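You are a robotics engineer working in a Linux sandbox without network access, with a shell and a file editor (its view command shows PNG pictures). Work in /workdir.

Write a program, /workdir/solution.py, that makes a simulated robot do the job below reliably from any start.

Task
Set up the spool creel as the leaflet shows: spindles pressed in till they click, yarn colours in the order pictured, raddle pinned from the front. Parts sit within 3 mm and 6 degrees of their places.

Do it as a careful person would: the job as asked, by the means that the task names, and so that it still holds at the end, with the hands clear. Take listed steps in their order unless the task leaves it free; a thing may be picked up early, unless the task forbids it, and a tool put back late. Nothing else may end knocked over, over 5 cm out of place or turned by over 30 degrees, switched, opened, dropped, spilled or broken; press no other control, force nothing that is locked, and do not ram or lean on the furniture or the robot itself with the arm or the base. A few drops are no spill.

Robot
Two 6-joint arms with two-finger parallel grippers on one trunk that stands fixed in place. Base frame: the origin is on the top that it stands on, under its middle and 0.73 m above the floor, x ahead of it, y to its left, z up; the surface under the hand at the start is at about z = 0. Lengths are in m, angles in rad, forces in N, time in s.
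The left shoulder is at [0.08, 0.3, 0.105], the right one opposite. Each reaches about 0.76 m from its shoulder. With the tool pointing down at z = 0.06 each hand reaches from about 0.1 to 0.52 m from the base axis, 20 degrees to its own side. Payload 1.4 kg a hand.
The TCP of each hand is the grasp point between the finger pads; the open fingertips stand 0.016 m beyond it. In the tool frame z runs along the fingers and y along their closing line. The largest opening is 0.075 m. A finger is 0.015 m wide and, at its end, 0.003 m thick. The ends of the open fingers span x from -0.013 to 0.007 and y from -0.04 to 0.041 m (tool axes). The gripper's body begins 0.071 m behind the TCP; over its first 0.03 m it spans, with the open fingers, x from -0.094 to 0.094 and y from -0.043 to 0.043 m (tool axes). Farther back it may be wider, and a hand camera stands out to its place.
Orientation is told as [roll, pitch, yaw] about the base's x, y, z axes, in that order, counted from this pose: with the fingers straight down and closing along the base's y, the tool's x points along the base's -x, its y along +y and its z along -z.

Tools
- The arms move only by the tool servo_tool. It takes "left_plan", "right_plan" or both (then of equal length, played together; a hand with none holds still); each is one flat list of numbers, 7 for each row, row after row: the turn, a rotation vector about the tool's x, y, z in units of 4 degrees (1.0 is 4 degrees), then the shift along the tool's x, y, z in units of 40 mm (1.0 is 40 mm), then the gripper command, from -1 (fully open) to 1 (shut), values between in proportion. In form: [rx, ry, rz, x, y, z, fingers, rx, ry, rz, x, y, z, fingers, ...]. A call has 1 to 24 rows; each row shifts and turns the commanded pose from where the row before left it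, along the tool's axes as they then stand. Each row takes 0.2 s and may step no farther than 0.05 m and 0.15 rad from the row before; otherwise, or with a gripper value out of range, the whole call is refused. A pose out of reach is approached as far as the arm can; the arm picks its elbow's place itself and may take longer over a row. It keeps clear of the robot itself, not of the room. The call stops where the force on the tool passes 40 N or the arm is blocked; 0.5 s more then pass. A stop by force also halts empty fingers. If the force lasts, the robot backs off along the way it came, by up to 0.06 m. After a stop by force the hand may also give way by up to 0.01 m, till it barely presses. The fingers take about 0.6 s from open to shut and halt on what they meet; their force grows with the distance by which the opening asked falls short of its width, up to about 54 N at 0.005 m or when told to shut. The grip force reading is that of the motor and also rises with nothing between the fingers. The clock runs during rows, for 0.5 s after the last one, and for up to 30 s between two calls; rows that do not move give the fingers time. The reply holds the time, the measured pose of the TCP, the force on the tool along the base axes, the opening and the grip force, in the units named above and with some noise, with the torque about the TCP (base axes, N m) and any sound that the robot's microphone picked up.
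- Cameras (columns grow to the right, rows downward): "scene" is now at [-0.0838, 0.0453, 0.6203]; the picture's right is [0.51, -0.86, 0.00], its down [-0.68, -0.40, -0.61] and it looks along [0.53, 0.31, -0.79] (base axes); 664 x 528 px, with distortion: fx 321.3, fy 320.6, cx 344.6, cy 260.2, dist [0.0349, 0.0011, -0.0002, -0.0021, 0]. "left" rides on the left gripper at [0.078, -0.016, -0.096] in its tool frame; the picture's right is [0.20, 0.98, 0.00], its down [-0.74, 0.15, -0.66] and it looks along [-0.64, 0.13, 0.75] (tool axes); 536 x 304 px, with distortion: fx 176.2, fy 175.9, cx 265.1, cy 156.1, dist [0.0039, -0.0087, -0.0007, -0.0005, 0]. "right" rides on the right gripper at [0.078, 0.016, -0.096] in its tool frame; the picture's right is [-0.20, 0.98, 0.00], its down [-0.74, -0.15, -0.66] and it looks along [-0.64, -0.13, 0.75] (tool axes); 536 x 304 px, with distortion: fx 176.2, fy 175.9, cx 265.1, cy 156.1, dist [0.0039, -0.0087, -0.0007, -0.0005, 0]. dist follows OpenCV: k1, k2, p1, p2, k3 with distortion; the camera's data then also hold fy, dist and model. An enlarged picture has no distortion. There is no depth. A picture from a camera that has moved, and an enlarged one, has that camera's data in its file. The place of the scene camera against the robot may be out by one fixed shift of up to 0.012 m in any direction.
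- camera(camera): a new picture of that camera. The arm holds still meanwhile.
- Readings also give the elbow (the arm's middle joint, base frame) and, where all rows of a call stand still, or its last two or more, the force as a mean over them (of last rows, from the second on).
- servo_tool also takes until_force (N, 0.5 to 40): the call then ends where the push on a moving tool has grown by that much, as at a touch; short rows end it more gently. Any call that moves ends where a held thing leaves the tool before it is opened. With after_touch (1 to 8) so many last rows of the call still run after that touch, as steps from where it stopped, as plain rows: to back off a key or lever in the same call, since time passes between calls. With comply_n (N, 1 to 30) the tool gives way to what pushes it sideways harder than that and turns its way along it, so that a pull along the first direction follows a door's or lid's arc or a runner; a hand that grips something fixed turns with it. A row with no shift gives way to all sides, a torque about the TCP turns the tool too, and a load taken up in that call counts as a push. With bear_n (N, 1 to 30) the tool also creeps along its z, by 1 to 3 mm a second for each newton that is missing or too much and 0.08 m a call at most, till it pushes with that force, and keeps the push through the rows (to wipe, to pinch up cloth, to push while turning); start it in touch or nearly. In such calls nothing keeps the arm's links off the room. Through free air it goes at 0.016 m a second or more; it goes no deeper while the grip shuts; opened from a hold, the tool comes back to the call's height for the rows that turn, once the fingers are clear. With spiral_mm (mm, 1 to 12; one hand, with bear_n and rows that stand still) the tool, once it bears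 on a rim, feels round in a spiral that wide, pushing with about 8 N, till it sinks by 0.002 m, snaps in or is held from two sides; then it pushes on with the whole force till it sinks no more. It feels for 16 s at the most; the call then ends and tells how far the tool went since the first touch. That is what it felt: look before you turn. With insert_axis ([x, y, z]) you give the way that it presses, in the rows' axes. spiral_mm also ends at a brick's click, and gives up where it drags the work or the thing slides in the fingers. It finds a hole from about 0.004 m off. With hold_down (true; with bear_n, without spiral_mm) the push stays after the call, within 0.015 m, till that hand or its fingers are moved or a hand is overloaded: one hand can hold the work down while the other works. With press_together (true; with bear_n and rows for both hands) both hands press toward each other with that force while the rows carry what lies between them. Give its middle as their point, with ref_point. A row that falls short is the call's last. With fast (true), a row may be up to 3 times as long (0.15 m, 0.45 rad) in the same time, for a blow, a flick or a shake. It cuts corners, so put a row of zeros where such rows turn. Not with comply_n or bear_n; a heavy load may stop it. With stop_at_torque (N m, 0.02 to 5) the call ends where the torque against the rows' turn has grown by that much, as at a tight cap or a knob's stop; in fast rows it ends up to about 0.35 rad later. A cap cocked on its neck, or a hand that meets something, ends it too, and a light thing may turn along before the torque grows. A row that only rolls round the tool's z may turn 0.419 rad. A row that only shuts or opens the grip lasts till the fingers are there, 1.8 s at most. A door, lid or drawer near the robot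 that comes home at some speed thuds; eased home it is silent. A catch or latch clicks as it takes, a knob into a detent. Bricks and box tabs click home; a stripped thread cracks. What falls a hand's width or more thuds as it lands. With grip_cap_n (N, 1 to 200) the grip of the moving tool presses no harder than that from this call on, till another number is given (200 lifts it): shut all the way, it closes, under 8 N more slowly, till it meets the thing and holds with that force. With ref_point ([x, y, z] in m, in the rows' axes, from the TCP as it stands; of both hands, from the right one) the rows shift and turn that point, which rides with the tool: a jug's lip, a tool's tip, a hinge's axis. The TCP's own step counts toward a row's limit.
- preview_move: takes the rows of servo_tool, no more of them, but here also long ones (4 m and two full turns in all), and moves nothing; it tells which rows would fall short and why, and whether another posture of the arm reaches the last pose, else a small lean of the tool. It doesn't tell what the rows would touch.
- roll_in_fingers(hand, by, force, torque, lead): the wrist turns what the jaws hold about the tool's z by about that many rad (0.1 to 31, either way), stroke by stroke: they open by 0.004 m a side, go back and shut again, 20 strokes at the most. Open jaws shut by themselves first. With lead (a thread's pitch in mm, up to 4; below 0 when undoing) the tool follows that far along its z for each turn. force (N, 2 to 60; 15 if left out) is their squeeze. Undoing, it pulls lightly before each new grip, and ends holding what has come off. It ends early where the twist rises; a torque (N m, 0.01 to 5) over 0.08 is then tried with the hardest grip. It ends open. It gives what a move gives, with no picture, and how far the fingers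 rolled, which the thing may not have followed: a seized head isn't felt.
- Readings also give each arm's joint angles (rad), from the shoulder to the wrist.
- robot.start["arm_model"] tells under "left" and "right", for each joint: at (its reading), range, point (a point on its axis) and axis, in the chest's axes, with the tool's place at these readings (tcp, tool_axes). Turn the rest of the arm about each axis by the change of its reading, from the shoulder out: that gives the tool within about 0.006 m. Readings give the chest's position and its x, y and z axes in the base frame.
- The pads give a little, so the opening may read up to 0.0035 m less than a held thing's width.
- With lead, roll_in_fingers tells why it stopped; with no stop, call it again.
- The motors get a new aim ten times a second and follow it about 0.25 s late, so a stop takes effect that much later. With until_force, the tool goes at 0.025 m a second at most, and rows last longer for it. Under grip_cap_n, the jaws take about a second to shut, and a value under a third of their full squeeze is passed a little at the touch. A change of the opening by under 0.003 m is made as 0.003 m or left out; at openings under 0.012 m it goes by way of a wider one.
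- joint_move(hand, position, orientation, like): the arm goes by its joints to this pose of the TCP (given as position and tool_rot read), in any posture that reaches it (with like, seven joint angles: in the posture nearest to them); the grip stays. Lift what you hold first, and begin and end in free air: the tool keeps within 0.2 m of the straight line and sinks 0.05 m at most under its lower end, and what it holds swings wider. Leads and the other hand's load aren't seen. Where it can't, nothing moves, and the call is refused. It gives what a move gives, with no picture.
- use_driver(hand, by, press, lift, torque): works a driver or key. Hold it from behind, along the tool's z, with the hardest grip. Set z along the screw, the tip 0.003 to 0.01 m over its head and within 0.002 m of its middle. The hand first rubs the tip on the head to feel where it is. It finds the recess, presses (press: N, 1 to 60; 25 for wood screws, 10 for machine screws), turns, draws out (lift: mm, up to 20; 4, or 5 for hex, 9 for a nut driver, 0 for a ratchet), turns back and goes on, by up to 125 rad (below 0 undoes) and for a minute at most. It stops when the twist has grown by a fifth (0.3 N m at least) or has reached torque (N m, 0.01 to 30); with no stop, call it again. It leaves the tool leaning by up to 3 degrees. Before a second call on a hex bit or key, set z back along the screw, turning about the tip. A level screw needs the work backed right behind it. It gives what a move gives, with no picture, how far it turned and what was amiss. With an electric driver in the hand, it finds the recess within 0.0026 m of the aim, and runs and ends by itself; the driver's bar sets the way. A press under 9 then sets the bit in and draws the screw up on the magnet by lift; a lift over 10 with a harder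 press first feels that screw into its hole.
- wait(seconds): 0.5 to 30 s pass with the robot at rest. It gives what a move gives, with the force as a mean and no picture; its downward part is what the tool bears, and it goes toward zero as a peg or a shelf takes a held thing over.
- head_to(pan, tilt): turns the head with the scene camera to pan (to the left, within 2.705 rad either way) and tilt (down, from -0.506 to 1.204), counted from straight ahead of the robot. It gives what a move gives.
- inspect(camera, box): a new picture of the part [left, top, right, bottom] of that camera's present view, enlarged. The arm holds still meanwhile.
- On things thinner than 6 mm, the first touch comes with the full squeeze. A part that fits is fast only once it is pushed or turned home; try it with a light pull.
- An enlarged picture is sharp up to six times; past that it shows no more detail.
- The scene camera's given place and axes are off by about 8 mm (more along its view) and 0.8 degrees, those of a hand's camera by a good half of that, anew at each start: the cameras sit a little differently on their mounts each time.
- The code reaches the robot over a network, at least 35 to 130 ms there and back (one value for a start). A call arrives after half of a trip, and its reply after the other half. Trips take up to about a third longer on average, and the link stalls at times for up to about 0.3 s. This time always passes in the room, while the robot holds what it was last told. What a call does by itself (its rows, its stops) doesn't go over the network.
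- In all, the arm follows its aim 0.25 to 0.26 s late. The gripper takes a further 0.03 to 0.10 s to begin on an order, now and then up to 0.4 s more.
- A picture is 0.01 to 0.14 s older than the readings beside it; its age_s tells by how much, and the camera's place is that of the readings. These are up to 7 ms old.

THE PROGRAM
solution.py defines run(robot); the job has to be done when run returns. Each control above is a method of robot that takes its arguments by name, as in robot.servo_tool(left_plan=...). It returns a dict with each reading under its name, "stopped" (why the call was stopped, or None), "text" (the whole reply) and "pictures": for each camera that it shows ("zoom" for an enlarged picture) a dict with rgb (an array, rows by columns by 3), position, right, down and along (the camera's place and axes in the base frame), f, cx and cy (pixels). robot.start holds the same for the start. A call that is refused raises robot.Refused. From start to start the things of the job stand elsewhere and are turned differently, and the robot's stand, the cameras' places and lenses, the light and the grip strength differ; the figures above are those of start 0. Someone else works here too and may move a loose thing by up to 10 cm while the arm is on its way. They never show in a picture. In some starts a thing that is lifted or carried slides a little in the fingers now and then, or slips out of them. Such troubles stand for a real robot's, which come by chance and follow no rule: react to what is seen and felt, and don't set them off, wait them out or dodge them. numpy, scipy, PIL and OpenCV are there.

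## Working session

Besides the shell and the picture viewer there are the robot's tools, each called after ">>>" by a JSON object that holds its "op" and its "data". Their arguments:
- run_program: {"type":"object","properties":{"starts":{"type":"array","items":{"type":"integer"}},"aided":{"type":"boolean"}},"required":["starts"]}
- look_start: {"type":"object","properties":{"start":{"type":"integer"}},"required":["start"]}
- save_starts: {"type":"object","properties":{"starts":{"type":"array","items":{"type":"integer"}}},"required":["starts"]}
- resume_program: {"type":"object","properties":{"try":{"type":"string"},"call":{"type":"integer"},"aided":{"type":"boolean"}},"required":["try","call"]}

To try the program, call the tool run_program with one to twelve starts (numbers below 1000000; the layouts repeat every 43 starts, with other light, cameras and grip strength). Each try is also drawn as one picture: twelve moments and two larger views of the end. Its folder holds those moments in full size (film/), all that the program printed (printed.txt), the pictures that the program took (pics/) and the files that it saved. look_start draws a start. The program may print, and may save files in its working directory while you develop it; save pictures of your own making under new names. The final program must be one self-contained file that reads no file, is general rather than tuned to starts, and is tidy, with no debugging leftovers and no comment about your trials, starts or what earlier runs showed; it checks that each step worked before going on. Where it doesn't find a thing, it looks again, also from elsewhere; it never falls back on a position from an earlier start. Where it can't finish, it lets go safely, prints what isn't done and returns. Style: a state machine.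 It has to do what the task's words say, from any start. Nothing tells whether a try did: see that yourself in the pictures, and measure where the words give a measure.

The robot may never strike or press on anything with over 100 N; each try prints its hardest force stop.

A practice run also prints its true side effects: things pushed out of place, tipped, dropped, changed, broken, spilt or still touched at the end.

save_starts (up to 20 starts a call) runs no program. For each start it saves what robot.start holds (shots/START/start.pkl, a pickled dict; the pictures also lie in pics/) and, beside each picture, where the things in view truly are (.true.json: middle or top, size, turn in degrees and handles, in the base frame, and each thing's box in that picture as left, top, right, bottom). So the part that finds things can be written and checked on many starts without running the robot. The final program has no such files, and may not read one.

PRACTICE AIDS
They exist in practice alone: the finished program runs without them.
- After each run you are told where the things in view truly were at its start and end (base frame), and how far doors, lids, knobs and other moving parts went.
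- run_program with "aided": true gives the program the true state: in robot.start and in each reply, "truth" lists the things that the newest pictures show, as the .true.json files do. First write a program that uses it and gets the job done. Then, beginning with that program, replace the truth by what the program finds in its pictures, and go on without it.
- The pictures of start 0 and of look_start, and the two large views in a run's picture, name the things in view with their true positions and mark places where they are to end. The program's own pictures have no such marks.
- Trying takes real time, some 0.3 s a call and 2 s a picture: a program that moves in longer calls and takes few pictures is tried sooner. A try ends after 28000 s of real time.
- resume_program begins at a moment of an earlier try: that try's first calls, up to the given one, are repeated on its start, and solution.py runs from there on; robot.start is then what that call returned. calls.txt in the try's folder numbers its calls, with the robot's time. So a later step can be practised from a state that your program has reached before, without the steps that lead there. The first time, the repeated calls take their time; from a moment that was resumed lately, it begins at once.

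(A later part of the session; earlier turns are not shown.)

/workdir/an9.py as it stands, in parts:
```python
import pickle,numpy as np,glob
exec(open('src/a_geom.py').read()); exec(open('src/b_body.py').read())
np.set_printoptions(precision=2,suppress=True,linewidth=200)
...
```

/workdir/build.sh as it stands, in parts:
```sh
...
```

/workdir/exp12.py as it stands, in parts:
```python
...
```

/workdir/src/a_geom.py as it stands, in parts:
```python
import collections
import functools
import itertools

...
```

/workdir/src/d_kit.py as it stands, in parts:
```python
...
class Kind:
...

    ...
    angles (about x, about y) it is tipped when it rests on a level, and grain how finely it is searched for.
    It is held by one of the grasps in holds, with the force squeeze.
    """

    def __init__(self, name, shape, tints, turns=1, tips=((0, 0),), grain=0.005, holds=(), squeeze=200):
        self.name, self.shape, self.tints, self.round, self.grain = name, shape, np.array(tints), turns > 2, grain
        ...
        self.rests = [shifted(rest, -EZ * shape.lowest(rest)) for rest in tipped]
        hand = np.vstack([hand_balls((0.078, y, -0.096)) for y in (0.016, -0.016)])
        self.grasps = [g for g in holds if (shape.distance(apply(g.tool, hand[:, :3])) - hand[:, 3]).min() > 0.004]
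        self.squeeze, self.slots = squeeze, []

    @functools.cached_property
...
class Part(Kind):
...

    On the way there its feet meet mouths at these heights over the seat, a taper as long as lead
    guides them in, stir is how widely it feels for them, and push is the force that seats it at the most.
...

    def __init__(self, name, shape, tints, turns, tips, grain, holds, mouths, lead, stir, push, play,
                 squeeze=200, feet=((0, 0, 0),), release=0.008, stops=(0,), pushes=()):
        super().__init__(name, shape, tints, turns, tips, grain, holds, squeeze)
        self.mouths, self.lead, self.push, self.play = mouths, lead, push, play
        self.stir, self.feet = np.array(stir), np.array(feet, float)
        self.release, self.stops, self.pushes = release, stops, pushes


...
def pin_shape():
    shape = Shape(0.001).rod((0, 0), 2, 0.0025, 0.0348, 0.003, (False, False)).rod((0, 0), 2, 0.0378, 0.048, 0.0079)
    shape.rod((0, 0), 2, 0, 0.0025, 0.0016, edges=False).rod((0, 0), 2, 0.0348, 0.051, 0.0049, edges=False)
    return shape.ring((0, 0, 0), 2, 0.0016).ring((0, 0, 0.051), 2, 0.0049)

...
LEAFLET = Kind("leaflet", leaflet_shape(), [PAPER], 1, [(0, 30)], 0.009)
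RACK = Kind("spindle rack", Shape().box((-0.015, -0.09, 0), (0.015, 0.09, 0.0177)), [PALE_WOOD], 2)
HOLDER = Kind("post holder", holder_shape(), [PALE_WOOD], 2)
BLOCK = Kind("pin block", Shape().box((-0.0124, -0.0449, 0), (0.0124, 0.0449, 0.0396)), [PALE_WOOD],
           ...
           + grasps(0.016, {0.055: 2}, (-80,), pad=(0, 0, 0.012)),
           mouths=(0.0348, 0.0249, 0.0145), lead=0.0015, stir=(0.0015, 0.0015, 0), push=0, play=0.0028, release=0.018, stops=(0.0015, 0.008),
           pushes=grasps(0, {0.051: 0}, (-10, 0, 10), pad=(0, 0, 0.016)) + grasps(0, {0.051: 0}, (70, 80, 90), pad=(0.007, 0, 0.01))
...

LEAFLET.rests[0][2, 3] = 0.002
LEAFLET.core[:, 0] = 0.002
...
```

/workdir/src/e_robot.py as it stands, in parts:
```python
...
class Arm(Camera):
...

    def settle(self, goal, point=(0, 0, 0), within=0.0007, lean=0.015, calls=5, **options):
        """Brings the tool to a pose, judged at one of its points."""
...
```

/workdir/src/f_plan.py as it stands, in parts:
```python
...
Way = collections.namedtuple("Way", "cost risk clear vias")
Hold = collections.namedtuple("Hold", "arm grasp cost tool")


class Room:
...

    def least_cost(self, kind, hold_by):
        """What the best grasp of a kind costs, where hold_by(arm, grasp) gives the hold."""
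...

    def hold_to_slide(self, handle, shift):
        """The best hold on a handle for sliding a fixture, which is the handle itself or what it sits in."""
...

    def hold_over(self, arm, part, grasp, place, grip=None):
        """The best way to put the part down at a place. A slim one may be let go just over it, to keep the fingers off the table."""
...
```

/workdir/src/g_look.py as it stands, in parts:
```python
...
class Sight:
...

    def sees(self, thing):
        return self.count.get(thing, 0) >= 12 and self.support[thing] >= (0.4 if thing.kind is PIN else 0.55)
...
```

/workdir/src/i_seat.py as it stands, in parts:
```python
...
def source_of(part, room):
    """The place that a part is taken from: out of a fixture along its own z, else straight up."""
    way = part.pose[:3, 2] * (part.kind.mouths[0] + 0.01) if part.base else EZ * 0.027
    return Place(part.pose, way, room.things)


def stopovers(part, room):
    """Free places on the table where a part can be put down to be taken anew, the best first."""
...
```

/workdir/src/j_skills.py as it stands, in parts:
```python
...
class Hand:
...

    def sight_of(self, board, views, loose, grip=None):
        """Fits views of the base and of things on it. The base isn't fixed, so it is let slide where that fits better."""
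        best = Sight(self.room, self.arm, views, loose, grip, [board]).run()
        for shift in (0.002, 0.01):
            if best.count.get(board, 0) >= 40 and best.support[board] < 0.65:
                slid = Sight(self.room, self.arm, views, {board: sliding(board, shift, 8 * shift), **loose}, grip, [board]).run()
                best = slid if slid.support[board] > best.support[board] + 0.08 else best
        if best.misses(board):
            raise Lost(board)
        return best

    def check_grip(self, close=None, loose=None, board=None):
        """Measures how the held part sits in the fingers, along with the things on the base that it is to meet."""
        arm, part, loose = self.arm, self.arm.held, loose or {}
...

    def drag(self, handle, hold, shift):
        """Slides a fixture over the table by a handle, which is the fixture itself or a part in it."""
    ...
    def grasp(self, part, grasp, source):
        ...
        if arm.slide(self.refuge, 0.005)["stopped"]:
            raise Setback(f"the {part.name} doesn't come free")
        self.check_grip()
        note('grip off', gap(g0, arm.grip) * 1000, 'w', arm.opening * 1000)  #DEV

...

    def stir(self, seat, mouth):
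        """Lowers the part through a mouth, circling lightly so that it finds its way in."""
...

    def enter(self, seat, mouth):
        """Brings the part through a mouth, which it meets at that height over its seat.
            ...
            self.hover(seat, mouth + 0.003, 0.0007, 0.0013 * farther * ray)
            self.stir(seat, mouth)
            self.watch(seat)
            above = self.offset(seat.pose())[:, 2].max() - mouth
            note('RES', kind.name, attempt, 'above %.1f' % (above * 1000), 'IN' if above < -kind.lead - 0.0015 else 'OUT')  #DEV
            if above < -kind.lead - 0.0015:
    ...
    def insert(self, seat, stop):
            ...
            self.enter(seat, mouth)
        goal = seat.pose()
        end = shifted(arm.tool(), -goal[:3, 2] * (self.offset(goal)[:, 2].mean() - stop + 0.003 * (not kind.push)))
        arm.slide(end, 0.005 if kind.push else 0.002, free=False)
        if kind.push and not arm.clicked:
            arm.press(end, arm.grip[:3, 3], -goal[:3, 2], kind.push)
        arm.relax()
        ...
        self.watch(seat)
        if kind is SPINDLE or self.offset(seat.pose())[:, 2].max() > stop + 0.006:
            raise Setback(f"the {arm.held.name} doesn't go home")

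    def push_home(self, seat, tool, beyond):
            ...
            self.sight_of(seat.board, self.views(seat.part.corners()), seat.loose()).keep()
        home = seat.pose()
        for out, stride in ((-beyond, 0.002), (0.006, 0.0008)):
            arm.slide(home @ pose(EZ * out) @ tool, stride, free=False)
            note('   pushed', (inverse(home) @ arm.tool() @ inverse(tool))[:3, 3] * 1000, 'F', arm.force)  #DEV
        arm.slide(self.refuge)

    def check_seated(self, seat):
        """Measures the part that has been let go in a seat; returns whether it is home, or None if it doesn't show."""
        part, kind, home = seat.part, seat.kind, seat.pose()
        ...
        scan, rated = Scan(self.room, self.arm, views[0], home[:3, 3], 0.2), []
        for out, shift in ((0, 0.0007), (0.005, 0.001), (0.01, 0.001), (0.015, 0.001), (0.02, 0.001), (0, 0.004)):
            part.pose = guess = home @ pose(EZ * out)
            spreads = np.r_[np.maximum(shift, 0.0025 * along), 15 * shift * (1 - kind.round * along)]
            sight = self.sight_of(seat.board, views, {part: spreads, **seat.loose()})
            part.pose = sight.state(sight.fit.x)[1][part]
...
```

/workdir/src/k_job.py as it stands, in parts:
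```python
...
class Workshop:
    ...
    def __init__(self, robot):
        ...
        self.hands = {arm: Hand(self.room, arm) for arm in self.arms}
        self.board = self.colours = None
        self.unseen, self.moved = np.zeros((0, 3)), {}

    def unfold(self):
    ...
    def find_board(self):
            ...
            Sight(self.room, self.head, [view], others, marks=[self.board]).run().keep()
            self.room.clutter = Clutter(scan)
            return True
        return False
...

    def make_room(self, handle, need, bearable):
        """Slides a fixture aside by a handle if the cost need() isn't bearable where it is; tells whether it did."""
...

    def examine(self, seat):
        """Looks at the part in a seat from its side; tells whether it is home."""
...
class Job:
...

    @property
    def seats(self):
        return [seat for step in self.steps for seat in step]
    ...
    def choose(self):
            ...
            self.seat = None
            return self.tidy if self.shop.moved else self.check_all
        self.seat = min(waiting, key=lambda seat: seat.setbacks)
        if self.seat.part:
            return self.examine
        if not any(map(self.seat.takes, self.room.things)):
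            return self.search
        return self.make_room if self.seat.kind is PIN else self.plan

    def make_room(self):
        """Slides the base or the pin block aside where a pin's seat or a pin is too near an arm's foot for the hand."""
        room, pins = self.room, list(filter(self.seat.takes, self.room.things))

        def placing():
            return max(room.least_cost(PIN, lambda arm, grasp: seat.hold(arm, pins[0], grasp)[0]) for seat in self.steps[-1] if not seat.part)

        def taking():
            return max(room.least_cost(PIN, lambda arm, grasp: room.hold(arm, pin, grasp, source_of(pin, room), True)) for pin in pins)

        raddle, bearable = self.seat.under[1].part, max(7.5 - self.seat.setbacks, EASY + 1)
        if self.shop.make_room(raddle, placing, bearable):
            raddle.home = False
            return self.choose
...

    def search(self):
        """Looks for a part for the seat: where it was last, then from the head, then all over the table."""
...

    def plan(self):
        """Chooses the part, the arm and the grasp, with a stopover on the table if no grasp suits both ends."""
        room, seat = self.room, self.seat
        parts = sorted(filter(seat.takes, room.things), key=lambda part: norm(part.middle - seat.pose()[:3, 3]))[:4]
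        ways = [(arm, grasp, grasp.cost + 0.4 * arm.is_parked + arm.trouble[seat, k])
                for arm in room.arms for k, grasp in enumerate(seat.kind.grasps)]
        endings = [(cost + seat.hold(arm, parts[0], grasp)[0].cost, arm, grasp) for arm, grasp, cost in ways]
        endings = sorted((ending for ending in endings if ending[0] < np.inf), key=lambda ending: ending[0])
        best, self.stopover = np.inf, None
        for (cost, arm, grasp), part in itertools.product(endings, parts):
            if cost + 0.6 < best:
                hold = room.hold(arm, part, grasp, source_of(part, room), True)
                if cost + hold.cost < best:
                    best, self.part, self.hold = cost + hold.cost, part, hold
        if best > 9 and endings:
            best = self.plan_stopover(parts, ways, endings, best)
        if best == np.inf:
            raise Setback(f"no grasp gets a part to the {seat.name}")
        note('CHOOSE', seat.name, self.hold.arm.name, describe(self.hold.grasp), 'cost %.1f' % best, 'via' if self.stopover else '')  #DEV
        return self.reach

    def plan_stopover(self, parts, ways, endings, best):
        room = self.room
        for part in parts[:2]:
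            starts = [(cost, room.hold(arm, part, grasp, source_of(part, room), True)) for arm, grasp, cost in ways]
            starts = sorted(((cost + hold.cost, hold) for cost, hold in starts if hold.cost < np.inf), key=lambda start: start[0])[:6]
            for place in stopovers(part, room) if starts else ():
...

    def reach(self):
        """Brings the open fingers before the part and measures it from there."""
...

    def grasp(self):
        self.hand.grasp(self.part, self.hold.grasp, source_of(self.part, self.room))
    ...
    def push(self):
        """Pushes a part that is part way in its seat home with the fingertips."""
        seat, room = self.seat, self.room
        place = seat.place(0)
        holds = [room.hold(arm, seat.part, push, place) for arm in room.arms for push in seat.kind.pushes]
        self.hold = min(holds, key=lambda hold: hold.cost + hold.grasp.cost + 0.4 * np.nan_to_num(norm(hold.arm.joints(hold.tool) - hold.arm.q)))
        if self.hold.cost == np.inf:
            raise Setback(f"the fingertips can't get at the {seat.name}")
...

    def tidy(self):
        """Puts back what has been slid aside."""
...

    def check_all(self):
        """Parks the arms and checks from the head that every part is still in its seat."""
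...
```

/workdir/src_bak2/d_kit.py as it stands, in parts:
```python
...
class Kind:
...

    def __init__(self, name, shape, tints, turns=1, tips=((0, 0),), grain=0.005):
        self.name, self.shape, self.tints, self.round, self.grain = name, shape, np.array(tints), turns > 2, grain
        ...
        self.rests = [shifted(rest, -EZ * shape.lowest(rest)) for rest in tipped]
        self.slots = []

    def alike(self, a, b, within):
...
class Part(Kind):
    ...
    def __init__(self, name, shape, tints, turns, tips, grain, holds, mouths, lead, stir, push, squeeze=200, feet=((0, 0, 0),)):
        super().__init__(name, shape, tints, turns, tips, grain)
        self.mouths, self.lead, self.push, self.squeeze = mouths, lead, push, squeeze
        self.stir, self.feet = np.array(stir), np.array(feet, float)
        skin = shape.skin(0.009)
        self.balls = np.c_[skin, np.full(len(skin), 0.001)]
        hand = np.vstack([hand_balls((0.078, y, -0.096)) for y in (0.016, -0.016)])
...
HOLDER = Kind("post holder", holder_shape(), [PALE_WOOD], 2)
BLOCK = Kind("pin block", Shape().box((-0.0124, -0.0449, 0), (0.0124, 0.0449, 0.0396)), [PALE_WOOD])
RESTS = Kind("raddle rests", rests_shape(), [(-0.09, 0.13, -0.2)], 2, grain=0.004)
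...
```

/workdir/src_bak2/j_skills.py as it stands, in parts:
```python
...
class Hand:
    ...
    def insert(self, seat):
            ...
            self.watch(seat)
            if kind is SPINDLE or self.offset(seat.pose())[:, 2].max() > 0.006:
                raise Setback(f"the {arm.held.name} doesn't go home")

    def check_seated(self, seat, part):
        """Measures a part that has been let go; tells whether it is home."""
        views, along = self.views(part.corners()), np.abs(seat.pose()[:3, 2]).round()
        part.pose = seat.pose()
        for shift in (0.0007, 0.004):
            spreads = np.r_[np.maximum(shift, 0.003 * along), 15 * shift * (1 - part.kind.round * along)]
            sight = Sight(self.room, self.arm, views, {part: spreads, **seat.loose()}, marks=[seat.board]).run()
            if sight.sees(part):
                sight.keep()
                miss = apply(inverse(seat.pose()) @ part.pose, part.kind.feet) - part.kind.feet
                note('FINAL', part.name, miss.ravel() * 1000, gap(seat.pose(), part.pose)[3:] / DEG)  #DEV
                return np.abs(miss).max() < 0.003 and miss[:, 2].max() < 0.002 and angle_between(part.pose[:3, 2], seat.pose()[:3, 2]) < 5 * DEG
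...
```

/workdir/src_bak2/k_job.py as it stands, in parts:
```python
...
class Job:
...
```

```bash
cd /workdir; cat > /tmp/e1.py <<'E'
from ed import *
sub('d_kit.py',
'''    shape = Shape(0.001).rod((0, 0), 2, 0.0025, 0.0348, 0.003, (False, False)).rod((0, 0), 2, 0.0378, 0.048, 0.0079)
    shape.rod((0, 0), 2, 0, 0.0025, 0.0016, edges=False).rod((0, 0), 2, 0.0348, 0.051, 0.0049, edges=False)
    return shape.ring((0, 0, 0), 2, 0.0016).ring((0, 0, 0.051), 2, 0.0049)''',
'''    shape = Shape(0.001).rod((0, 0), 2, 0.0025, 0.035, 0.003, (False, False)).rod((0, 0), 2, 0.036, 0.048, 0.0079)
    shape.rod((0, 0), 2, 0, 0.0025, 0.0016, edges=False).rod((0, 0), 2, 0.035, 0.051, 0.0049, edges=False)
    return shape.ring((0, 0, 0), 2, 0.0016).ring((0, 0, 0.051), 2, 0.0049, 1)''',
'''[PALE_WOOD],
             holds=grasps(0.025, {0.041: 0}, (-15, 0, 15), 90) + grasps(0.025, {0.041: 0}, (-15, 0, 15), 270))''','[PALE_WOOD])',
'mouths=(0.0348, 0.0249, 0.0145)','mouths=(0.0348, 0.0249)',
'''LEAFLET.rests[0][2, 3] = 0.002''','''FROM_BEHIND = grasps(0, {0: 0}, (-90, -100, -110), pad=(0.007, 0, 0.01))

LEAFLET.rests[0][2, 3] = 0.002''',
'''    It is held by one of the grasps in holds, with the force squeeze.
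''','',
'tips=((0, 0),), grain=0.005, holds=(), squeeze=200):','tips=((0, 0),), grain=0.005):',
'''        hand = np.vstack([hand_balls((0.078, y, -0.096)) for y in (0.016, -0.016)])
        self.grasps = [g for g in holds if (shape.distance(apply(g.tool, hand[:, :3])) - hand[:, 3]).min() > 0.004]
        self.squeeze, self.slots = squeeze, []
''','''        self.slots = []
''',
'''        super().__init__(name, shape, tints, turns, tips, grain, holds, squeeze)
        self.mouths, self.lead, self.push, self.play = mouths, lead, push, play
''','''        super().__init__(name, shape, tints, turns, tips, grain)
        hand = np.vstack([hand_balls((0.078, y, -0.096)) for y in (0.016, -0.016)])
        self.grasps = [g for g in holds if (shape.distance(apply(g.tool, hand[:, :3])) - hand[:, 3]).min() > 0.004]
        self.mouths, self.lead, self.push, self.play, self.squeeze = mouths, lead, push, play, squeeze
''',
'''    On the way there its feet meet''','''    It is held by one of the grasps in holds, with the force squeeze.
    On the way there its feet meet''')
sub('i_seat.py','''    way = part.pose[:3, 2] * (part.kind.mouths[0] + 0.01) if part.base else EZ * 0.027
    return Place(part.pose, way, room.things)
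''','''    if part.base and part.base.kind is BLOCK:
        return Place(part.pose, part.pose[:3, 2] * (depth_in_block(part) + 0.006), room.things)
    return Place(part.pose, part.pose[:3, 2] * (part.kind.mouths[0] + 0.01) if part.base else EZ * 0.027, room.things)


def depth_in_block(pin):
    return pin.local[0, 3] - BLOCK.shape.low[0]
''')
sub('e_robot.py','''    def settle(self, goal''','''    def stir(self, frame, point, first, last, widths):
        """Lowers a point of the tool along a frame's z, circling lightly so that what it leads finds its way in.

        The heights first and last are counted from where it is; widths are two shifts and a turn.
        """
        shares = np.minimum(np.arange(1, 25) / 20, 1)
        angles, swell = 2 * np.pi * 3 * shares, np.sqrt(np.sin(np.pi * shares).clip(0))
        heights = first + (last + 0.002 - first) * shares - np.r_[np.zeros(20), 0.001, 0.002, 0.002, 0.002]
        steps = np.hstack([np.outer(values, frame[:3, 2]) for values in (heights, widths[2] * swell * np.sin(1.6 * angles))])
        shifts = (widths[:2] * swell[:, None] * np.c_[np.cos(angles), np.sin(angles)]) @ frame[:3, :2].T
        self.steer(point, steps, shifts, free=False)

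    def settle(self, goal''')
between('j_skills.py','    def sight_of(','    def check_grip(','''    def sight_of(self, board, views, loose, grip=None):
        """Fits views of the base and of things on it. Where they fit badly, the things have given more or the base has slid."""
        given = {thing: 6 * spreads for thing, spreads in loose.items() if thing.home}
        best, judged = Sight(self.room, self.arm, views, loose, grip, [board]).run(), [board, *given]
        for wider in (given, {board: sliding(board, 0.002, 0.016)}, {board: sliding(board, 0.008, 0.05)}):
            if wider and any(best.count.get(thing, 0) >= 40 and best.mean_support([thing]) < 0.65 for thing in judged):
                other = Sight(self.room, self.arm, views, {**wider, **loose, **wider}, grip, [board]).run()
                best = other if other.mean_support(judged) > best.mean_support(judged) + 0.06 else best
        if best.misses(board) and best.mean_support(judged) < 0.5:
            raise Lost(board)
        return best

''')
sub('g_look.py','''    def sees(self, thing):''','''    def mean_support(self, things):
        """How well those of some things that show clearly are borne out, by the wide view and the close one."""
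        shown = [(2 * self.support[t] + self.close_support[t] * (t.kind in PARTS)) / (2 + (t.kind in PARTS)) for t in things if self.count.get(t, 0) >= 25]
        return np.mean(shown) if shown else 0

    def sees(self, thing):''')
between('j_skills.py','    def drag(','    def grasp(','''    def drag(self, spool, hold, shift):
        """Slides the base over the table by a spool on it."""
        arm, board, width = self.arm, spool.base, hold.grasp.width
        tool = inverse(spool.pose) @ hold.tool
        self.travel(arm.joints(hold.tool @ pose(-EZ * STANDOFF)), width + SLACK)
        self.measure(spool, (0.003, 0.01))
        self.close_on(spool, tool, width)
        before, self.refuge = arm.tool(), None
        try:
            arm.haul(shift)
        finally:
            board.pose = shifted(board.pose, (arm.tool() - before)[:3, 3] * (0.8, 0.8, 0))
            self.let_go(width + SLACK)
        self.measure(board, (0.005, 0.015))

    def push_out(self, pin, tool, goal):
        """Pushes a pin from behind with the shut fingers to a pose farther out of its block."""
        arm, placed = self.arm, inverse(pin.base.pose) @ goal
        for _ in range(2):
            arm.settle(pin.pose @ pose(-EZ * 0.007) @ tool, PAD, 0.001, calls=3)
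            self.measure(pin, (0.001, 0.004))
        arm.slide(pin.base.pose @ placed @ pose(EZ * 0.003) @ tool, 0.002, free=False)
        arm.slide(self.refuge)
        pin.local = placed
        self.measure(pin, (0.003, 0.006))
        note('pushed out', depth_in_block(pin) * 1000)  #DEV
        if pin.local[0, 3] > placed[0, 3] + 0.003:
            raise Setback("the pin doesn't slide in its block")

''')
sub('j_skills.py','''            raise Setback(f"the {part.name} doesn't come free")
''','''            raise Setback(f"the {part.name} doesn't come free")
        arm.settle(self.refuge, PAD, 0.003, 0.1, 2)
''')
between('j_skills.py','    def stir(','    def enter(','''    def stir(self, seat, first, last):
        """Works the held part down from one height over its seat to another, and looks where it has got to."""
        arm, now = self.arm, self.offset(seat.pose())[:, 2].mean()
        arm.stir(seat.pose(), arm.grip[:3, 3], first - now, last - now, arm.held.kind.stir)
        self.watch(seat)
        return self.offset(seat.pose())[:, 2].max()

''')
sub('j_skills.py','''            self.stir(seat, mouth)
            self.watch(seat)
            above = self.offset(seat.pose())[:, 2].max() - mouth
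''','''            above = self.stir(seat, mouth + 0.001, mouth - kind.lead - 0.004) - mouth
''','''        goal = seat.pose()
        end = shifted(arm.tool(), -goal[:3, 2] * (self.offset(goal)[:, 2].mean() - stop + 0.003 * (not kind.push)))
        arm.slide(end, 0.005 if kind.push else 0.002, free=False)
        if kind.push and not arm.clicked:
''','''        if kind.pushes:
            return self.work_in(seat, stop)
        goal = seat.pose()
        end = shifted(arm.tool(), -goal[:3, 2] * self.offset(goal)[:, 2].mean())
        arm.slide(end, 0.005, free=False)
        if not arm.clicked:
''','''[:, 2].max() > stop + 0.006:
            raise Setback(f"the {arm.held.name} doesn't go home")
''','''[:, 2].max() > 0.006:
            raise Setback(f"the {arm.held.name} doesn't go home")

    def work_in(self, seat, stop):
        """Works a part that its hole already guides on toward a stop. It is held lightly, so that it can line up."""
        self.arm.set_fingers(0, free=False, grip_cap_n=10)
        out, stalls = self.offset(seat.pose())[:, 2].max(), 0
        while out > stop + 0.0015 and stalls < 2:
            self.hover(seat, out, 0.001)
            before, out = out, self.stir(seat, out, max(out - 0.008, stop - 0.002))
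            stalls += out > before - 0.003
            note('WORK', '%.1f -> %.1f' % (before * 1000, out * 1000))  #DEV
        self.arm.relax()
''')
between('j_skills.py','        home = seat.pose()\n        for out, stride','    def check_seated(','''        home = seat.pose()
        now = (inverse(home) @ arm.tool() @ inverse(tool))[2, 3]
        arm.stir(home, apply(inverse(tool), seat.kind.corners[-1] * EZ), out + 0.002 - now, -beyond - now, seat.kind.stir)
        note('   pushed', (inverse(home) @ arm.tool() @ inverse(tool))[:3, 3] * 1000, 'F', arm.force)  #DEV
        arm.slide(home @ pose(EZ * 0.006) @ tool, 0.0008, free=False)
        arm.slide(self.refuge)

''')
sub('j_skills.py','''        for out, shift in ((0, 0.0007), (0.005, 0.001), (0.01, 0.001), (0.015, 0.001), (0.02, 0.001), (0, 0.004)):
''','''        for out, shift in ((0, 0.0007), (0.005, 0.001), (0.01, 0.001), (0.015, 0.001), (0.02, 0.001), (0, 0.004)):
            if shift > 0.001 and any(rating > 0.45 for rating, _, _ in rated):
                break
''')
between('f_plan.py','    def hold_to_slide(','    def hold_over(','''    def hold_to_slide(self, spool, shift):
        """The best hold on a seated spool for sliding the base. The wrist bears the less, the more the fingers point that way."""
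        board, found = spool.base, []
        start = board.pose
        for share in (0, 0.5, 1):
            board.pose = shifted(start, share * shift)
            found.append([Hold(arm, grasp, cost, tool) for arm in self.arms for grasp in spool.kind.grasps for tool, cost in
                          zip(*self.holds(arm, spool, grasp, Place(spool.pose, 0 * EZ, self.things), None, grasp.width + SLACK))])
        board.pose = start
        holds = [along[0]._replace(cost=max(hold.cost for hold in along) + 6 * norm(np.cross(along[0].tool[:3, 2], unit(shift)))) for along in zip(*found)]
        return min(holds, key=lambda hold: hold.cost)

''')
between('k_job.py','    def make_room(self, handle','    def examine(self, seat)','''    def make_room(self, need, bearable, near):
        """Slides the base a little aside, by a spool near a point, if the cost need() isn't bearable; tells whether it did."""
        room, board = self.room, self.board
        start, now, options = board.pose, need(), []
        for distance, angle in itertools.product((0.02, 0.04), range(0, 360, 30)) if now > bearable else ():
            shift = turn(EZ * angle * DEG) @ EX * distance
            board.pose = shifted(start, shift)
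            if room.space_round(board) > 0.006 and norm(board.middle - self.first_place) < 0.043:
                options.append((need(), shift))
        board.pose = start
        cost, shift = min(options, key=lambda option: option[0], default=(now, None))
        spools = sorted((spool for spool in room.of(SPOOL) if spool.home), key=lambda spool: norm(spool.middle - near))
        if cost > now - 1 or not spools:
            return False
        hold, spool = min(((room.hold_to_slide(spool, shift), spool) for spool in spools[:3]), key=lambda choice: choice[0].cost)
        note('CHOOSE', 'shift by ' + spool.name, hold.arm.name, describe(hold.grasp), 'cost %.1f' % hold.cost, 'via%.0f,%.0f:%.1f>%.1f' % (*shift[:2] * 1000, now, cost))  #DEV
        if hold.cost < np.inf:
            self.use(hold.arm).drag(spool, hold, shift)
        return hold.cost < np.inf

''')
sub('k_job.py','''        self.board = self.colours = None
        self.unseen, self.moved = np.zeros((0, 3)), {}
''','''        self.board = self.first_place = self.colours = None
        self.unseen = np.zeros((0, 3))
''','''            self.room.clutter = Clutter(scan)
''','''            self.room.clutter, self.first_place = Clutter(scan), self.board.middle
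''','return self.tidy if self.shop.moved else self.check_all','return self.check_all',
'return self.make_room if self.seat.kind is PIN else self.plan','return self.make_room if self.seat.kind is PIN else self.plan')
between('k_job.py','    def make_room(self):','    def search(self):','''    def make_room(self):
        """Slides the base aside where a pin's seat is too near an arm's foot for the hand."""
        pin = next(filter(self.seat.takes, self.room.things))

        def need():
            return max(self.room.least_cost(PIN, lambda arm, grasp: seat.hold(arm, pin, grasp)[0]) for seat in self.steps[-1] if not seat.part)

        if self.seat.setbacks < PATIENCE // 2 and self.shop.make_room(need, 7.5, self.seat.pose()[:3, 3]):
            self.seat.setbacks += 1
            return self.make_room
        return self.plan

''')
between('k_job.py','    def tidy(self):','    def check_all(','')
between('k_job.py','    def plan(self):','    def reach(self):','''    def plan(self):
        """Chooses the part, the arm and the grasp. A pin is first pushed some way out of its block where that helps."""
        seat = self.seat
        parts = sorted(filter(seat.takes, self.room.things), key=lambda part: norm(part.middle - seat.pose()[:3, 3]))[:4]
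        cost, self.part, self.hold, self.stopover = cheapest_route(seat, parts)
        for pin in parts:
            if cost > 5 and pin.base and pin.base.kind is BLOCK:
                with pin.supposed_at(pushed_out(pin)):
                    helps = cheapest_route(seat, [pin]).cost < cost - 1
                if helps and (hold := self.room.best_push(pin, FROM_BEHIND, behind(pin, self.room))).cost < np.inf:
                    self.part, self.hold = pin, hold
                    return self.push_out
        if cost == np.inf:
            raise Setback(f"no grasp gets a part to the {seat.name}")
        note('CHOOSE', seat.name, self.hold.arm.name, describe(self.hold.grasp), 'cost %.1f' % cost, 'via' if self.stopover else '')  #DEV
        return self.reach

    def push_out(self):
        """Pushes a pin from behind, so that its head stands clear of the block."""
        hand, pin = self.shop.use(self.hold.arm), self.part
        note('CHOOSE', 'push-out', self.hold.arm.name, describe(self.hold.grasp), 'cost %.1f' % self.hold.cost, 'via')  #DEV
        hand.travel(hand.arm.joints(shifted(self.hold.tool, behind(pin, self.room).way)), 0)
        hand.push_out(pin, inverse(behind(pin, self.room).pose) @ self.hold.tool, pushed_out(pin))
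        return self.plan

''')
sub('k_job.py','''        holds = [room.hold(arm, seat.part, push, place) for arm in room.arms for push in seat.kind.pushes]
        self.hold = min(holds, key=lambda hold: hold.cost + hold.grasp.cost + 0.4 * np.nan_to_num(norm(hold.arm.joints(hold.tool) - hold.arm.q)))
''','''        self.hold = self.room.best_push(seat.part, seat.kind.pushes, place)
''','''        seat, room = self.seat, self.room
        place = seat.place(0)
''','''        seat, place = self.seat, self.seat.place(0)
''','''0.007))
        return self.examine
''','''0.007))
        return self.examine if seat.setbacks % 3 else self.choose
''')
sub('f_plan.py','''    def least_cost(self''','''    def best_push(self, part, pushes, place):
        """The best of some poses of the shut fingers on a part at a place."""
        holds = [self.hold(arm, part, push, place) for arm in self.arms for push in pushes]
        return min(holds, key=lambda hold: hold.cost + hold.grasp.cost + 0.4 * np.nan_to_num(norm(hold.arm.joints(hold.tool) - hold.arm.q)))

    def least_cost(self''',
'''Hold = collections.namedtuple("Hold", "arm grasp cost tool")
''','''Hold = collections.namedtuple("Hold", "arm grasp cost tool")
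Route = collections.namedtuple("Route", "cost part hold stopover")
''')
sub('d_kit.py','''    @property
    def pivot(self):''','''    @contextlib.contextmanager
    def supposed_at(self, placed):
        """Lets a plan be tried with the thing at another pose."""
        before, self.pose = self.local, placed
        yield
        self.local = before

    @property
    def pivot(self):''')
sub('a_geom.py','import collections\n','import collections\nimport contextlib\n')
sub('i_seat.py','''def stopovers(part, room):''','''def pushed_out(pin):
    """A pin's pose when its tip is about flush with the back of its block."""
    return pin.pose @ pose(EZ * (pin.local[0, 3] - BLOCK.shape.high[0] - 0.001))


def behind(pin, room):
    """The place at which the fingers end that push a pin out, short of the block."""
    return Place(pushed_out(pin) @ pose(-EZ * 0.003), -pin.pose[:3, 2] * 0.016, room.things)


def stopovers(part, room):''')
open('/workdir/src/i_seat.py','a').write('''

def cheapest_route(seat, parts):
    """The best part, arm and grasp for a seat, with a stopover on the table if no grasp suits both ends."""
    room, best = seat.room, Route(np.inf, parts[0], None, None)
    ways = [(arm, grasp, grasp.cost + 0.4 * arm.is_parked + arm.trouble[seat, k])
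            for arm in room.arms for k, grasp in enumerate(seat.kind.grasps)]
    endings = [(cost + seat.hold(arm, parts[0], grasp)[0].cost, arm, grasp) for arm, grasp, cost in ways]
    endings = sorted((ending for ending in endings if ending[0] < np.inf), key=lambda ending: ending[0])
    for (cost, arm, grasp), part in itertools.product(endings, parts):
        if cost + 0.6 < best.cost:
            hold = room.hold(arm, part, grasp, source_of(part, room), True)
            if cost + hold.cost < best.cost:
                best = Route(cost + hold.cost, part, hold, None)
    for part in parts[:2] if best.cost > 9 and endings else ():
        starts = [(cost, room.hold(arm, part, grasp, source_of(part, room), True)) for arm, grasp, cost in ways]
        starts = sorted(((cost + hold.cost, hold) for cost, hold in starts if hold.cost < np.inf), key=lambda start: start[0])[:6]
        for place in stopovers(part, room) if starts else ():
            first, hold = min(((cost + room.hold_over(hold.arm, part, hold.grasp, place).cost, hold) for cost, hold in starts), key=lambda start: start[0])
            if first + endings[0][0] < best.cost:
                second = min(cost + room.hold(arm, part, grasp, place, True).cost for cost, arm, grasp in endings[:12])
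                if first + second < best.cost:
                    best = Route(first + second, part, hold, place)
    return best
''')
E
PYTHONPATH=. python3 /tmp/e1.py; ./build.sh; python3 t_cs.py '047_*' | cut -c1-100 | awk 'NR%2==1'; cat sim2.sh; cat sim2.py
```

```text
126/cs0261 true 2.5 True | ['FINAL pin 0.82 [-0.51 -0.68  1.63] [ 0.   -0.17 -0.32]']
21/cs0295 true 8.5 False | ['FINAL pin 0.76 [ 0.11 -0.29  6.8 ] [-0.   -0.89  0.75]']
21/cs0326 true 6.5 False | ['FINAL pin 0.80 [ 0.05 -0.34  5.61] [-0.   -0.74  0.59]']
21/cs0357 true 5.5 False | ['FINAL pin 0.77 [ 0.14 -0.41  4.75] [-0.   -0.63  0.16]']
21/cs0388 true 3.5 False | ['FINAL pin 0.77 [ 0.14 -0.3   3.91] [ 0.   -0.58  0.04]']
27/cs0444 true 0.5 True | ['FINAL pin 0.77 [ 0.45 -0.04  2.15] [-0.   -0.22  0.19]']
27/cs0477 true 1.5 True | ['FINAL pin 0.71 [ 0.37 -0.5   2.33] [ 0.   -0.27  0.6 ]']
27/cs0502 true 1.5 True | ['FINAL pin 0.75 [0.5  0.22 2.62] [-0.   -0.37  0.36]']
27/cs0528 true 1.5 True | ['FINAL pin 0.73 [ 0.27 -0.44  2.01] [-0.   -0.16  0.61]']
27/cs0556 true 1.5 True | ['FINAL pin 0.75 [ 0.34 -0.29  1.94] [ 0.   -0.18  0.46]']
46/cs0648 true 1.5 True | ['FINAL pin 0.75 [0.35 0.22 2.25] [ 0.   -0.82  0.28]']
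46/cs0702 true -0.5 False | ['FINAL pin 0.71 [-1.2   2.47  8.38] [ 0.   -1.08 -1.05]']
46/cs0756 true 2.5 False | ['FINAL pin 0.71 [-1.12  2.55  8.84] [ 0.   -1.07 -1.1 ]']
46/cs0810 true -2.5 False | ['FINAL pin 0.69 [-0.83  2.96  9.33] [ 0.   -0.81 -1.21]']
49/cs0552 true 3.5 True | ['FINAL pin 0.71 [-0.02 -0.2   1.05] [-0.   -0.94 -0.28]']
52/cs0277 true 8.5 False | ['FINAL pin 0.74 [ 0.33  0.17 10.08] [-0.   -0.65 -1.97]']
52/cs0306 true 5.5 False | ['FINAL pin 0.71 [0.03 0.62 6.89] [-0.   -0.44 -0.69]']
52/cs0334 true 4.5 False | ['FINAL pin 0.74 [0.17 0.46 5.25] [-0.   -0.41 -0.74]']
52/cs0360 true 3.5 False | ['FINAL pin 0.77 [-0.29  0.65  2.98] [-0.   -0.53 -0.78]']
54/cs0223 true 2.5 True | ['FINAL pin 0.79 [ 0.15 -0.3   1.95] [-0.   -0.16 -0.21]']
54/cs0289 true 1.5 True | ['FINAL pin 0.77 [0.15 0.04 1.6 ] [ 0.   -0.48 -0.84]']
54/cs0315 true 1.5 True | ['FINAL pin 0.80 [ 0.34 -0.48  2.1 ] [ 0.   -0.38  0.02]']
54/cs0343 true 1.5 True | ['FINAL pin 0.80 [ 0.3  -0.28  2.15] [ 0.   -0.41  0.28]']
54/cs0370 true 1.5 True | ['FINAL pin 0.78 [ 0.27 -0.4   2.18] [ 0.   -0.39  0.49]']
56/cs0262 true 2.5 True | ['FINAL pin 0.74 [ 0.07 -0.39  1.45] [ 0.   -1.28 -0.35]']
#!/bin/bash
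cd /workdir; F=$1; shift; L=${@:-$(seq 0 42)}; echo $L | tr ' ' '\n' | OMP_NUM_THREADS=1 xargs -P2 -n3 python3 sim2.py $F 2>&1 | sort -n | cut -c1-200
"""planner only, from the posts on: python3 sim2.py S..."""
exec(open('/workdir/why.py').read())
PATIENCE=1
for s in [int(a) for a in sys.argv[1:] if a[0]!='-']:
    LOG.clear(); t0=time.time(); job=until(s,'left pin' if '-p' in sys.argv else 'left post'); out=io.StringIO()
    with contextlib.redirect_stdout(out): job.run(job.choose)
    bad=[l for l in LOG if '!' in l or 'via' in l or 'push' in l or float(l.split('/')[1])>6] if '-a' not in sys.argv else LOG
    print(s,'%.0fs'%(time.time()-t0),'OK' if 'set up' in out.getvalue() else 'FAIL',' '.join(k+('x%d'%n if n>1 else '') for k,n in collections.Counter(bad).items()).replace('no grasp gets a part to the','NG'),flush=True)
```

```bash
cd /workdir; cat why.py; cat sim.py; cat simall.sh
```

```text
__name__='x'; exec(open('/workdir/sim.py').read())
def until(s,name,state='plan'):
    """job at the first time it gets to that state for that seat; earlier seats are filled by fiat"""
    global S; S=s; r=Robot(s); job=r.job=Job(r); job.survey(); job.steps=seats_as_pictured(job.room,job.shop.colours)
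    for a in job.room.arms: a.calibrated=True
    for seat in job.seats:
        if seat.name==name: job.seat=seat; return job
        p=min(filter(seat.takes,job.room.things),key=lambda p:norm(p.middle-seat.pose()[:3,3])-p.pose[2,2]); p.sit_in(job.shop.board); p.pose=seat.pose(); p.home=True
def culprit(room,arm,q,opening,load=None,skip=(),seats=()):
    q=np.atleast_2d(q); base=room.clearance(arm,q,opening,load,skip,seats).min()
    free=room.clearance(arm,q,opening,load,room.things,seats).min()
    if free<=base+1e-6: return 'table/self %.1f'%(base*1000)
    return '%s %.1f'%(min((t for t in room.things if t not in skip),key=lambda t:room.clearance(arm,q,opening,load,[u for u in room.things if u is not t],seats).min()).name,base*1000)
def reasons(room,arm,part,grasp,place,picking):
    grip=inverse(grasp.tool); opening=grasp.width+(SLACK if picking else part.kind.release)
    tools=place.pose@part.kind.turns@inverse(grip); out=[]
    for tool in tools:
        q=arm.joints(np.array([tool@pose(-EZ*STANDOFF*s) for s in(0,.3,.6,1)]+[shifted(tool,place.way*s) for s in (0,.3,.6,1)]))
        if joint_room(q).min()<0.04:
            m=np.minimum(q-JOINT_LOW,JOINT_HIGH-q); out.append((-1+joint_room(q).min(),'far' if np.isnan(q).any() else 'j%d %.2f'%(m.min(0).argmin(),m.min()))); continue
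        a=room.clearance(arm,q[:4],opening,skip=[part]).min(); b=room.clearance(arm,q[4:],grasp.width,(part.kind,grip),[part],place.seat).min()
        out.append((min(a,b),culprit(room,arm,q[:4],opening,skip=[part]) if a<b else 'laden '+culprit(room,arm,q[4:],grasp.width,(part.kind,grip),[part],place.seat)))
    return max(out)[1]
def table(job,keep=lambda g:True):
    seat,room=job.seat,job.room; parts=list(filter(seat.takes,room.things))[:2]
    print('parts',[(p.middle*1000).round() for p in parts],'seat',(seat.pose()[:3,3]*1000).round())
    for arm in room.arms:
        for g in filter(keep,seat.kind.grasps):
            R=[reasons(room,arm,parts[0],g,seat.place(seat.kind.stops[-1]),False)]+[reasons(room,arm,p,g,source_of(p,room),True) for p in parts]
            if any(r!='far' for r in R): print(arm.name[0],describe(g),'|',' | '.join(R))
"""Kinematic stand-in with perfect sight, for the planner and the state machine: python3 sim.py S... [-v] [-k spindles,spools]"""
import sys,os,io,contextlib
os.makedirs(f'/tmp/sim{os.getpid()}',exist_ok=True); os.chdir(f'/tmp/sim{os.getpid()}'); exec(open('/workdir/solution.py').read()); exec(open('/workdir/stub.py').read())
LOG=[]; PUSHES=[]
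def note(*a):
    if '-v' in sys.argv: print(*a,file=sys.stderr)
    if a[0]=='CHOOSE': LOG.append('%s:%s%s/%s%s'%(a[1].replace('spindle ','s').replace(' spool','').replace('left ','L').replace('right ','R'),a[2][0],a[3].split()[1],a[4][5:],a[5]))
    if a[0]=='SETBACK': LOG.append('!(%s: %s)'%(a[1],a[2]))
    if a[0]=="PUSH": LOG.append("push:%s%s/%s"%(a[2][0],a[3].split()[1],a[4][5:]))
save_job=lambda *a: None; trace_sight=lambda *a: None
class Robot:
    class Refused(Exception): pass
    def __init__(r,s): r.start=pickle.load(open(f'/workdir/shots/{s}/start.pkl','rb')); r.now={k:v for k,v in r.start.items() if k not in('pictures','arm_model')}; r.now['stopped']=None; r.now['text']=''; r.rows=0
    def servo_tool(r,**kw):
        for side in('left','right'):
            if side+'_plan' in kw:
                rows=np.array(kw[side+'_plan']).reshape(-1,7); assert len(rows)<=24 and np.abs(rows[:,6]).max()<=1; r.rows+=len(rows)+2.5
                p=np.array(r.now[side+'_position']); R=Rotation.from_euler('xyz',r.now[side+'_tool_rot']).as_matrix()@DOWN
                for w in rows: p=p+R@w[3:6]*.04; R=R@turn(np.radians(w[:3]*4))
                r.now[side+'_position']=list(p); r.now[side+'_tool_rot']=list(Rotation.from_matrix(R@DOWN).as_euler('xyz'))
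                w=(1-rows[-1,6])*.0375; r.now[side+'_opening']=w if w>0 else WIDTH[0]-0.001
        return dict(r.now)
WIDTH=[0]; _co=Hand.close_on
def close_on(h,p,t,w): WIDTH[0]=w; return _co(h,p,t,w)
Hand.close_on=close_on
Arm.STICKING=Arm.STICKING*0+1e-9
def _press(s,*a): s.clicked=s.held.kind is SPINDLE
_real_press=Arm.press
def press(s,goal,point,direction,most):
    q=s.q; _real_press(s,goal,point,direction,most); s.play([q]*8); s.clicked=s.held.kind is SPINDLE
Arm.press=press
Camera.picture=lambda s,*a: View(np.zeros((4,4,3),np.uint8),s.f,s.centre,s.eye())
Camera.mosaic=Camera.picture
def srun(s):
    s.support=collections.defaultdict(lambda:1.0,{t:1.0 for t in s.things}); s.count=collections.defaultdict(lambda:100,{t:100 for t in s.things}); s.close_support=s.support; s.fit=type('F',(),{'x':np.zeros(s.used.sum())}); return s
Sight.run=srun; Sight.keep=lambda s: None; Sight.agrees=lambda s: True; Arm.fit_fingers=lambda s,v: True; Sight.share=lambda s,t:1
class NoClutter:
    def distance(c,p): return np.minimum(norm(p-c.B[:3,3]-(0.03,-0.64,0.0),1),norm(p-c.B[:3,3]-(0.13,-0.64,0.0),1))-0.11
def lying(k,x,y,yaw): r=POST.rests[k]; return Thing(POST,pose((x,y,0),turn(EZ*yaw*DEG))@shifted(r,-apply(r,POST.middle)*(1,1,0)))
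def world(s):
    B,T=true_things(s); T.append(Thing(LEAFLET,LEAF.get(s,B@flat_pose(0.2,0)@LEAFLET.rests[0])))
    def spool(c,p): T.append(Thing(SPOOL,p)); T[-1].colour=c
    spool('purple',B@flat_pose(-.075,.32)); spool('pink',B@flat_pose(.015,.395))
    if s in(15,17,37): spool('orange',B@flat_pose(-.149,.243))
    T+={2:[lying(1,.331,.01,L2)],15:[lying(2,.318,-.083,94)],36:[lying(2,.141,.039,-54)],7:[Thing(POST,flat_pose(.166,.361,36*DEG))],32:[Thing(POST,flat_pose(*P32))]}.get(s,[])
    for t in T:
        for b in T:
            if any(k is t.kind and norm((b.pose@p)[:3,3]-t.pose[:3,3])<0.003 for k,p in b.kind.slots): t.sit_in(b)
    return B,T
LEAF={**pickle.load(open('/workdir/leaf0.pkl','rb')),**pickle.load(open('/workdir/leaf1.pkl','rb'))}; L2=25; P32=(.192,.37,176*DEG)
def find_board(w):
    B,T=world(S); w.room.things+=T; w.board=T[0]; w.colours=['blue','orange','cream','green','yellow','red']; w.room.clutter=NoClutter(); w.room.clutter.B=B; return True
Scan.__init__=lambda *a: None; Scan.suits=lambda *a: 1; Workshop.find_board=find_board; Workshop.review=lambda *a: None
if __name__=='__main__':
  for S in [int(a) for a in sys.argv[1:] if a[0]!='-']:
    LOG.clear(); r=Robot(S); t0=time.time(); job=r.job=Job(r); out=io.StringIO()
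    with contextlib.redirect_stdout(out): job.run(job.survey)
    bad=[l for l in LOG if '!' in l or 'via' in l or float(l.split('/')[1])>6] if '-a' not in sys.argv else LOG
    print(S,'%.0fs'%(time.time()-t0),'sim%.0f'%(r.rows*.2),out.getvalue().splitlines()[-1][:60],' '.join(k+('x%d'%n if n>1 else '') for k,n in collections.Counter(bad).items()),flush=True)
#!/bin/bash
cd /workdir; L=${@:-$(seq 0 42)}; echo $L | tr ' ' '\n' | OMP_NUM_THREADS=1 xargs -P2 -n4 python3 sim.py 2>&1 | sort -n > /tmp/sim.txt
grep -E "Not done|!|via|Error" /tmp/sim.txt | sed 's/no grasp gets a part to the/NG/g; s/there is no //g' | cut -c1-250; echo "ok: $(grep -c 'set up' /tmp/sim.txt)"
```

```bash
cd /workdir; sed -i 's/w.board=T\[0\];/w.board=T[0]; w.first_place=T[0].middle;/' sim.py; sed -i 's/^PATIENCE=1/PATIENCE=4/' sim2.py; time ./sim2.sh -p 0 1 2 3 5 6 8 9 13 15 27 35 40 | cut -c1-260
```

```text
0 6s OK 
1 20s OK push-out:r-90/2.9via
2 13s OK push-out:r-90/2.9via Lpin:l-70/7.1
3 35s OK Lpin:l90/11.7via Lpin:r100/6.2 push-out:r-90/2.8via Rpin:r-70/6.1
5 141s FAIL !(plan: NG left pin)x5 push-out:r-90/2.9via Rpin:r-80/8.3 !(carry: there is no clear way)x3 Rpin:r-80/9.1
6 52s OK shift by orange:l45/6.1via35,20:20.0>4.3 push-out:l-90/3.0via Lpin:l-70/6.2 push-out:r-90/2.8via Rpin:r-70/7.3
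8 9s OK 
9 9s OK Rpin:r-60/6.2
13 14s OK push-out:r-90/2.8via
15 33s OK push-out:r-90/2.8viax2 Rpin:l110/11.9via
27 54s OK shift by orange:l45/6.1via35,20:20.0>4.3 push-out:l-90/3.0via Lpin:l-70/6.2 push-out:r-90/2.8via Rpin:r-70/7.3
35 17s OK push-out:r-90/2.8viax2 Lpin:l-80/7.1
40 11s OK push-out:l-90/2.9via
real	3m48.565s
user	6m51.569s
sys	0m0.548s
```

```bash
cd /workdir; ./build.sh exp12.py; cat sm.py
```

```text
import sys,glob,re,collections
# sm.py RUN [-v]: one summary per start
for d in sorted(glob.glob(f'/workdir/runs/{sys.argv[1]}_*')):
    L=open(d+'/out.txt').read().splitlines(); print('==',d.split('/')[-1],[l for l in L if 'STATE' in l][-1])
    out=[];cur=None
    for l in L:
        n=(l.split()+["  "])[0][1:]
        m=re.search(r'CHOOSE (.*) (left|right) tilt (\S+) w(\d+) at \[(.*)\] cost (\S+) ?(.*)',l)
        if m: out.append(' %s@%s:%s%s/%s%s '%(m[1].replace('spindle ','s').replace(' spool','').replace('left ','L').replace('right ','R'),n,m[2][0],m[3],m[6],m[7]))
        elif 'RES' in l: out.append('+' if l.endswith('IN') else '-')
        elif 'SETBACK' in l: out.append('\n   !%s %s\n  '%(n,l.split('SETBACK')[1]))
        elif 'Error' in l or 'File' in l: out.append('\n'+l)
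    print('  ',re.sub(r'\n  \n','\n',''.join(out)))
```

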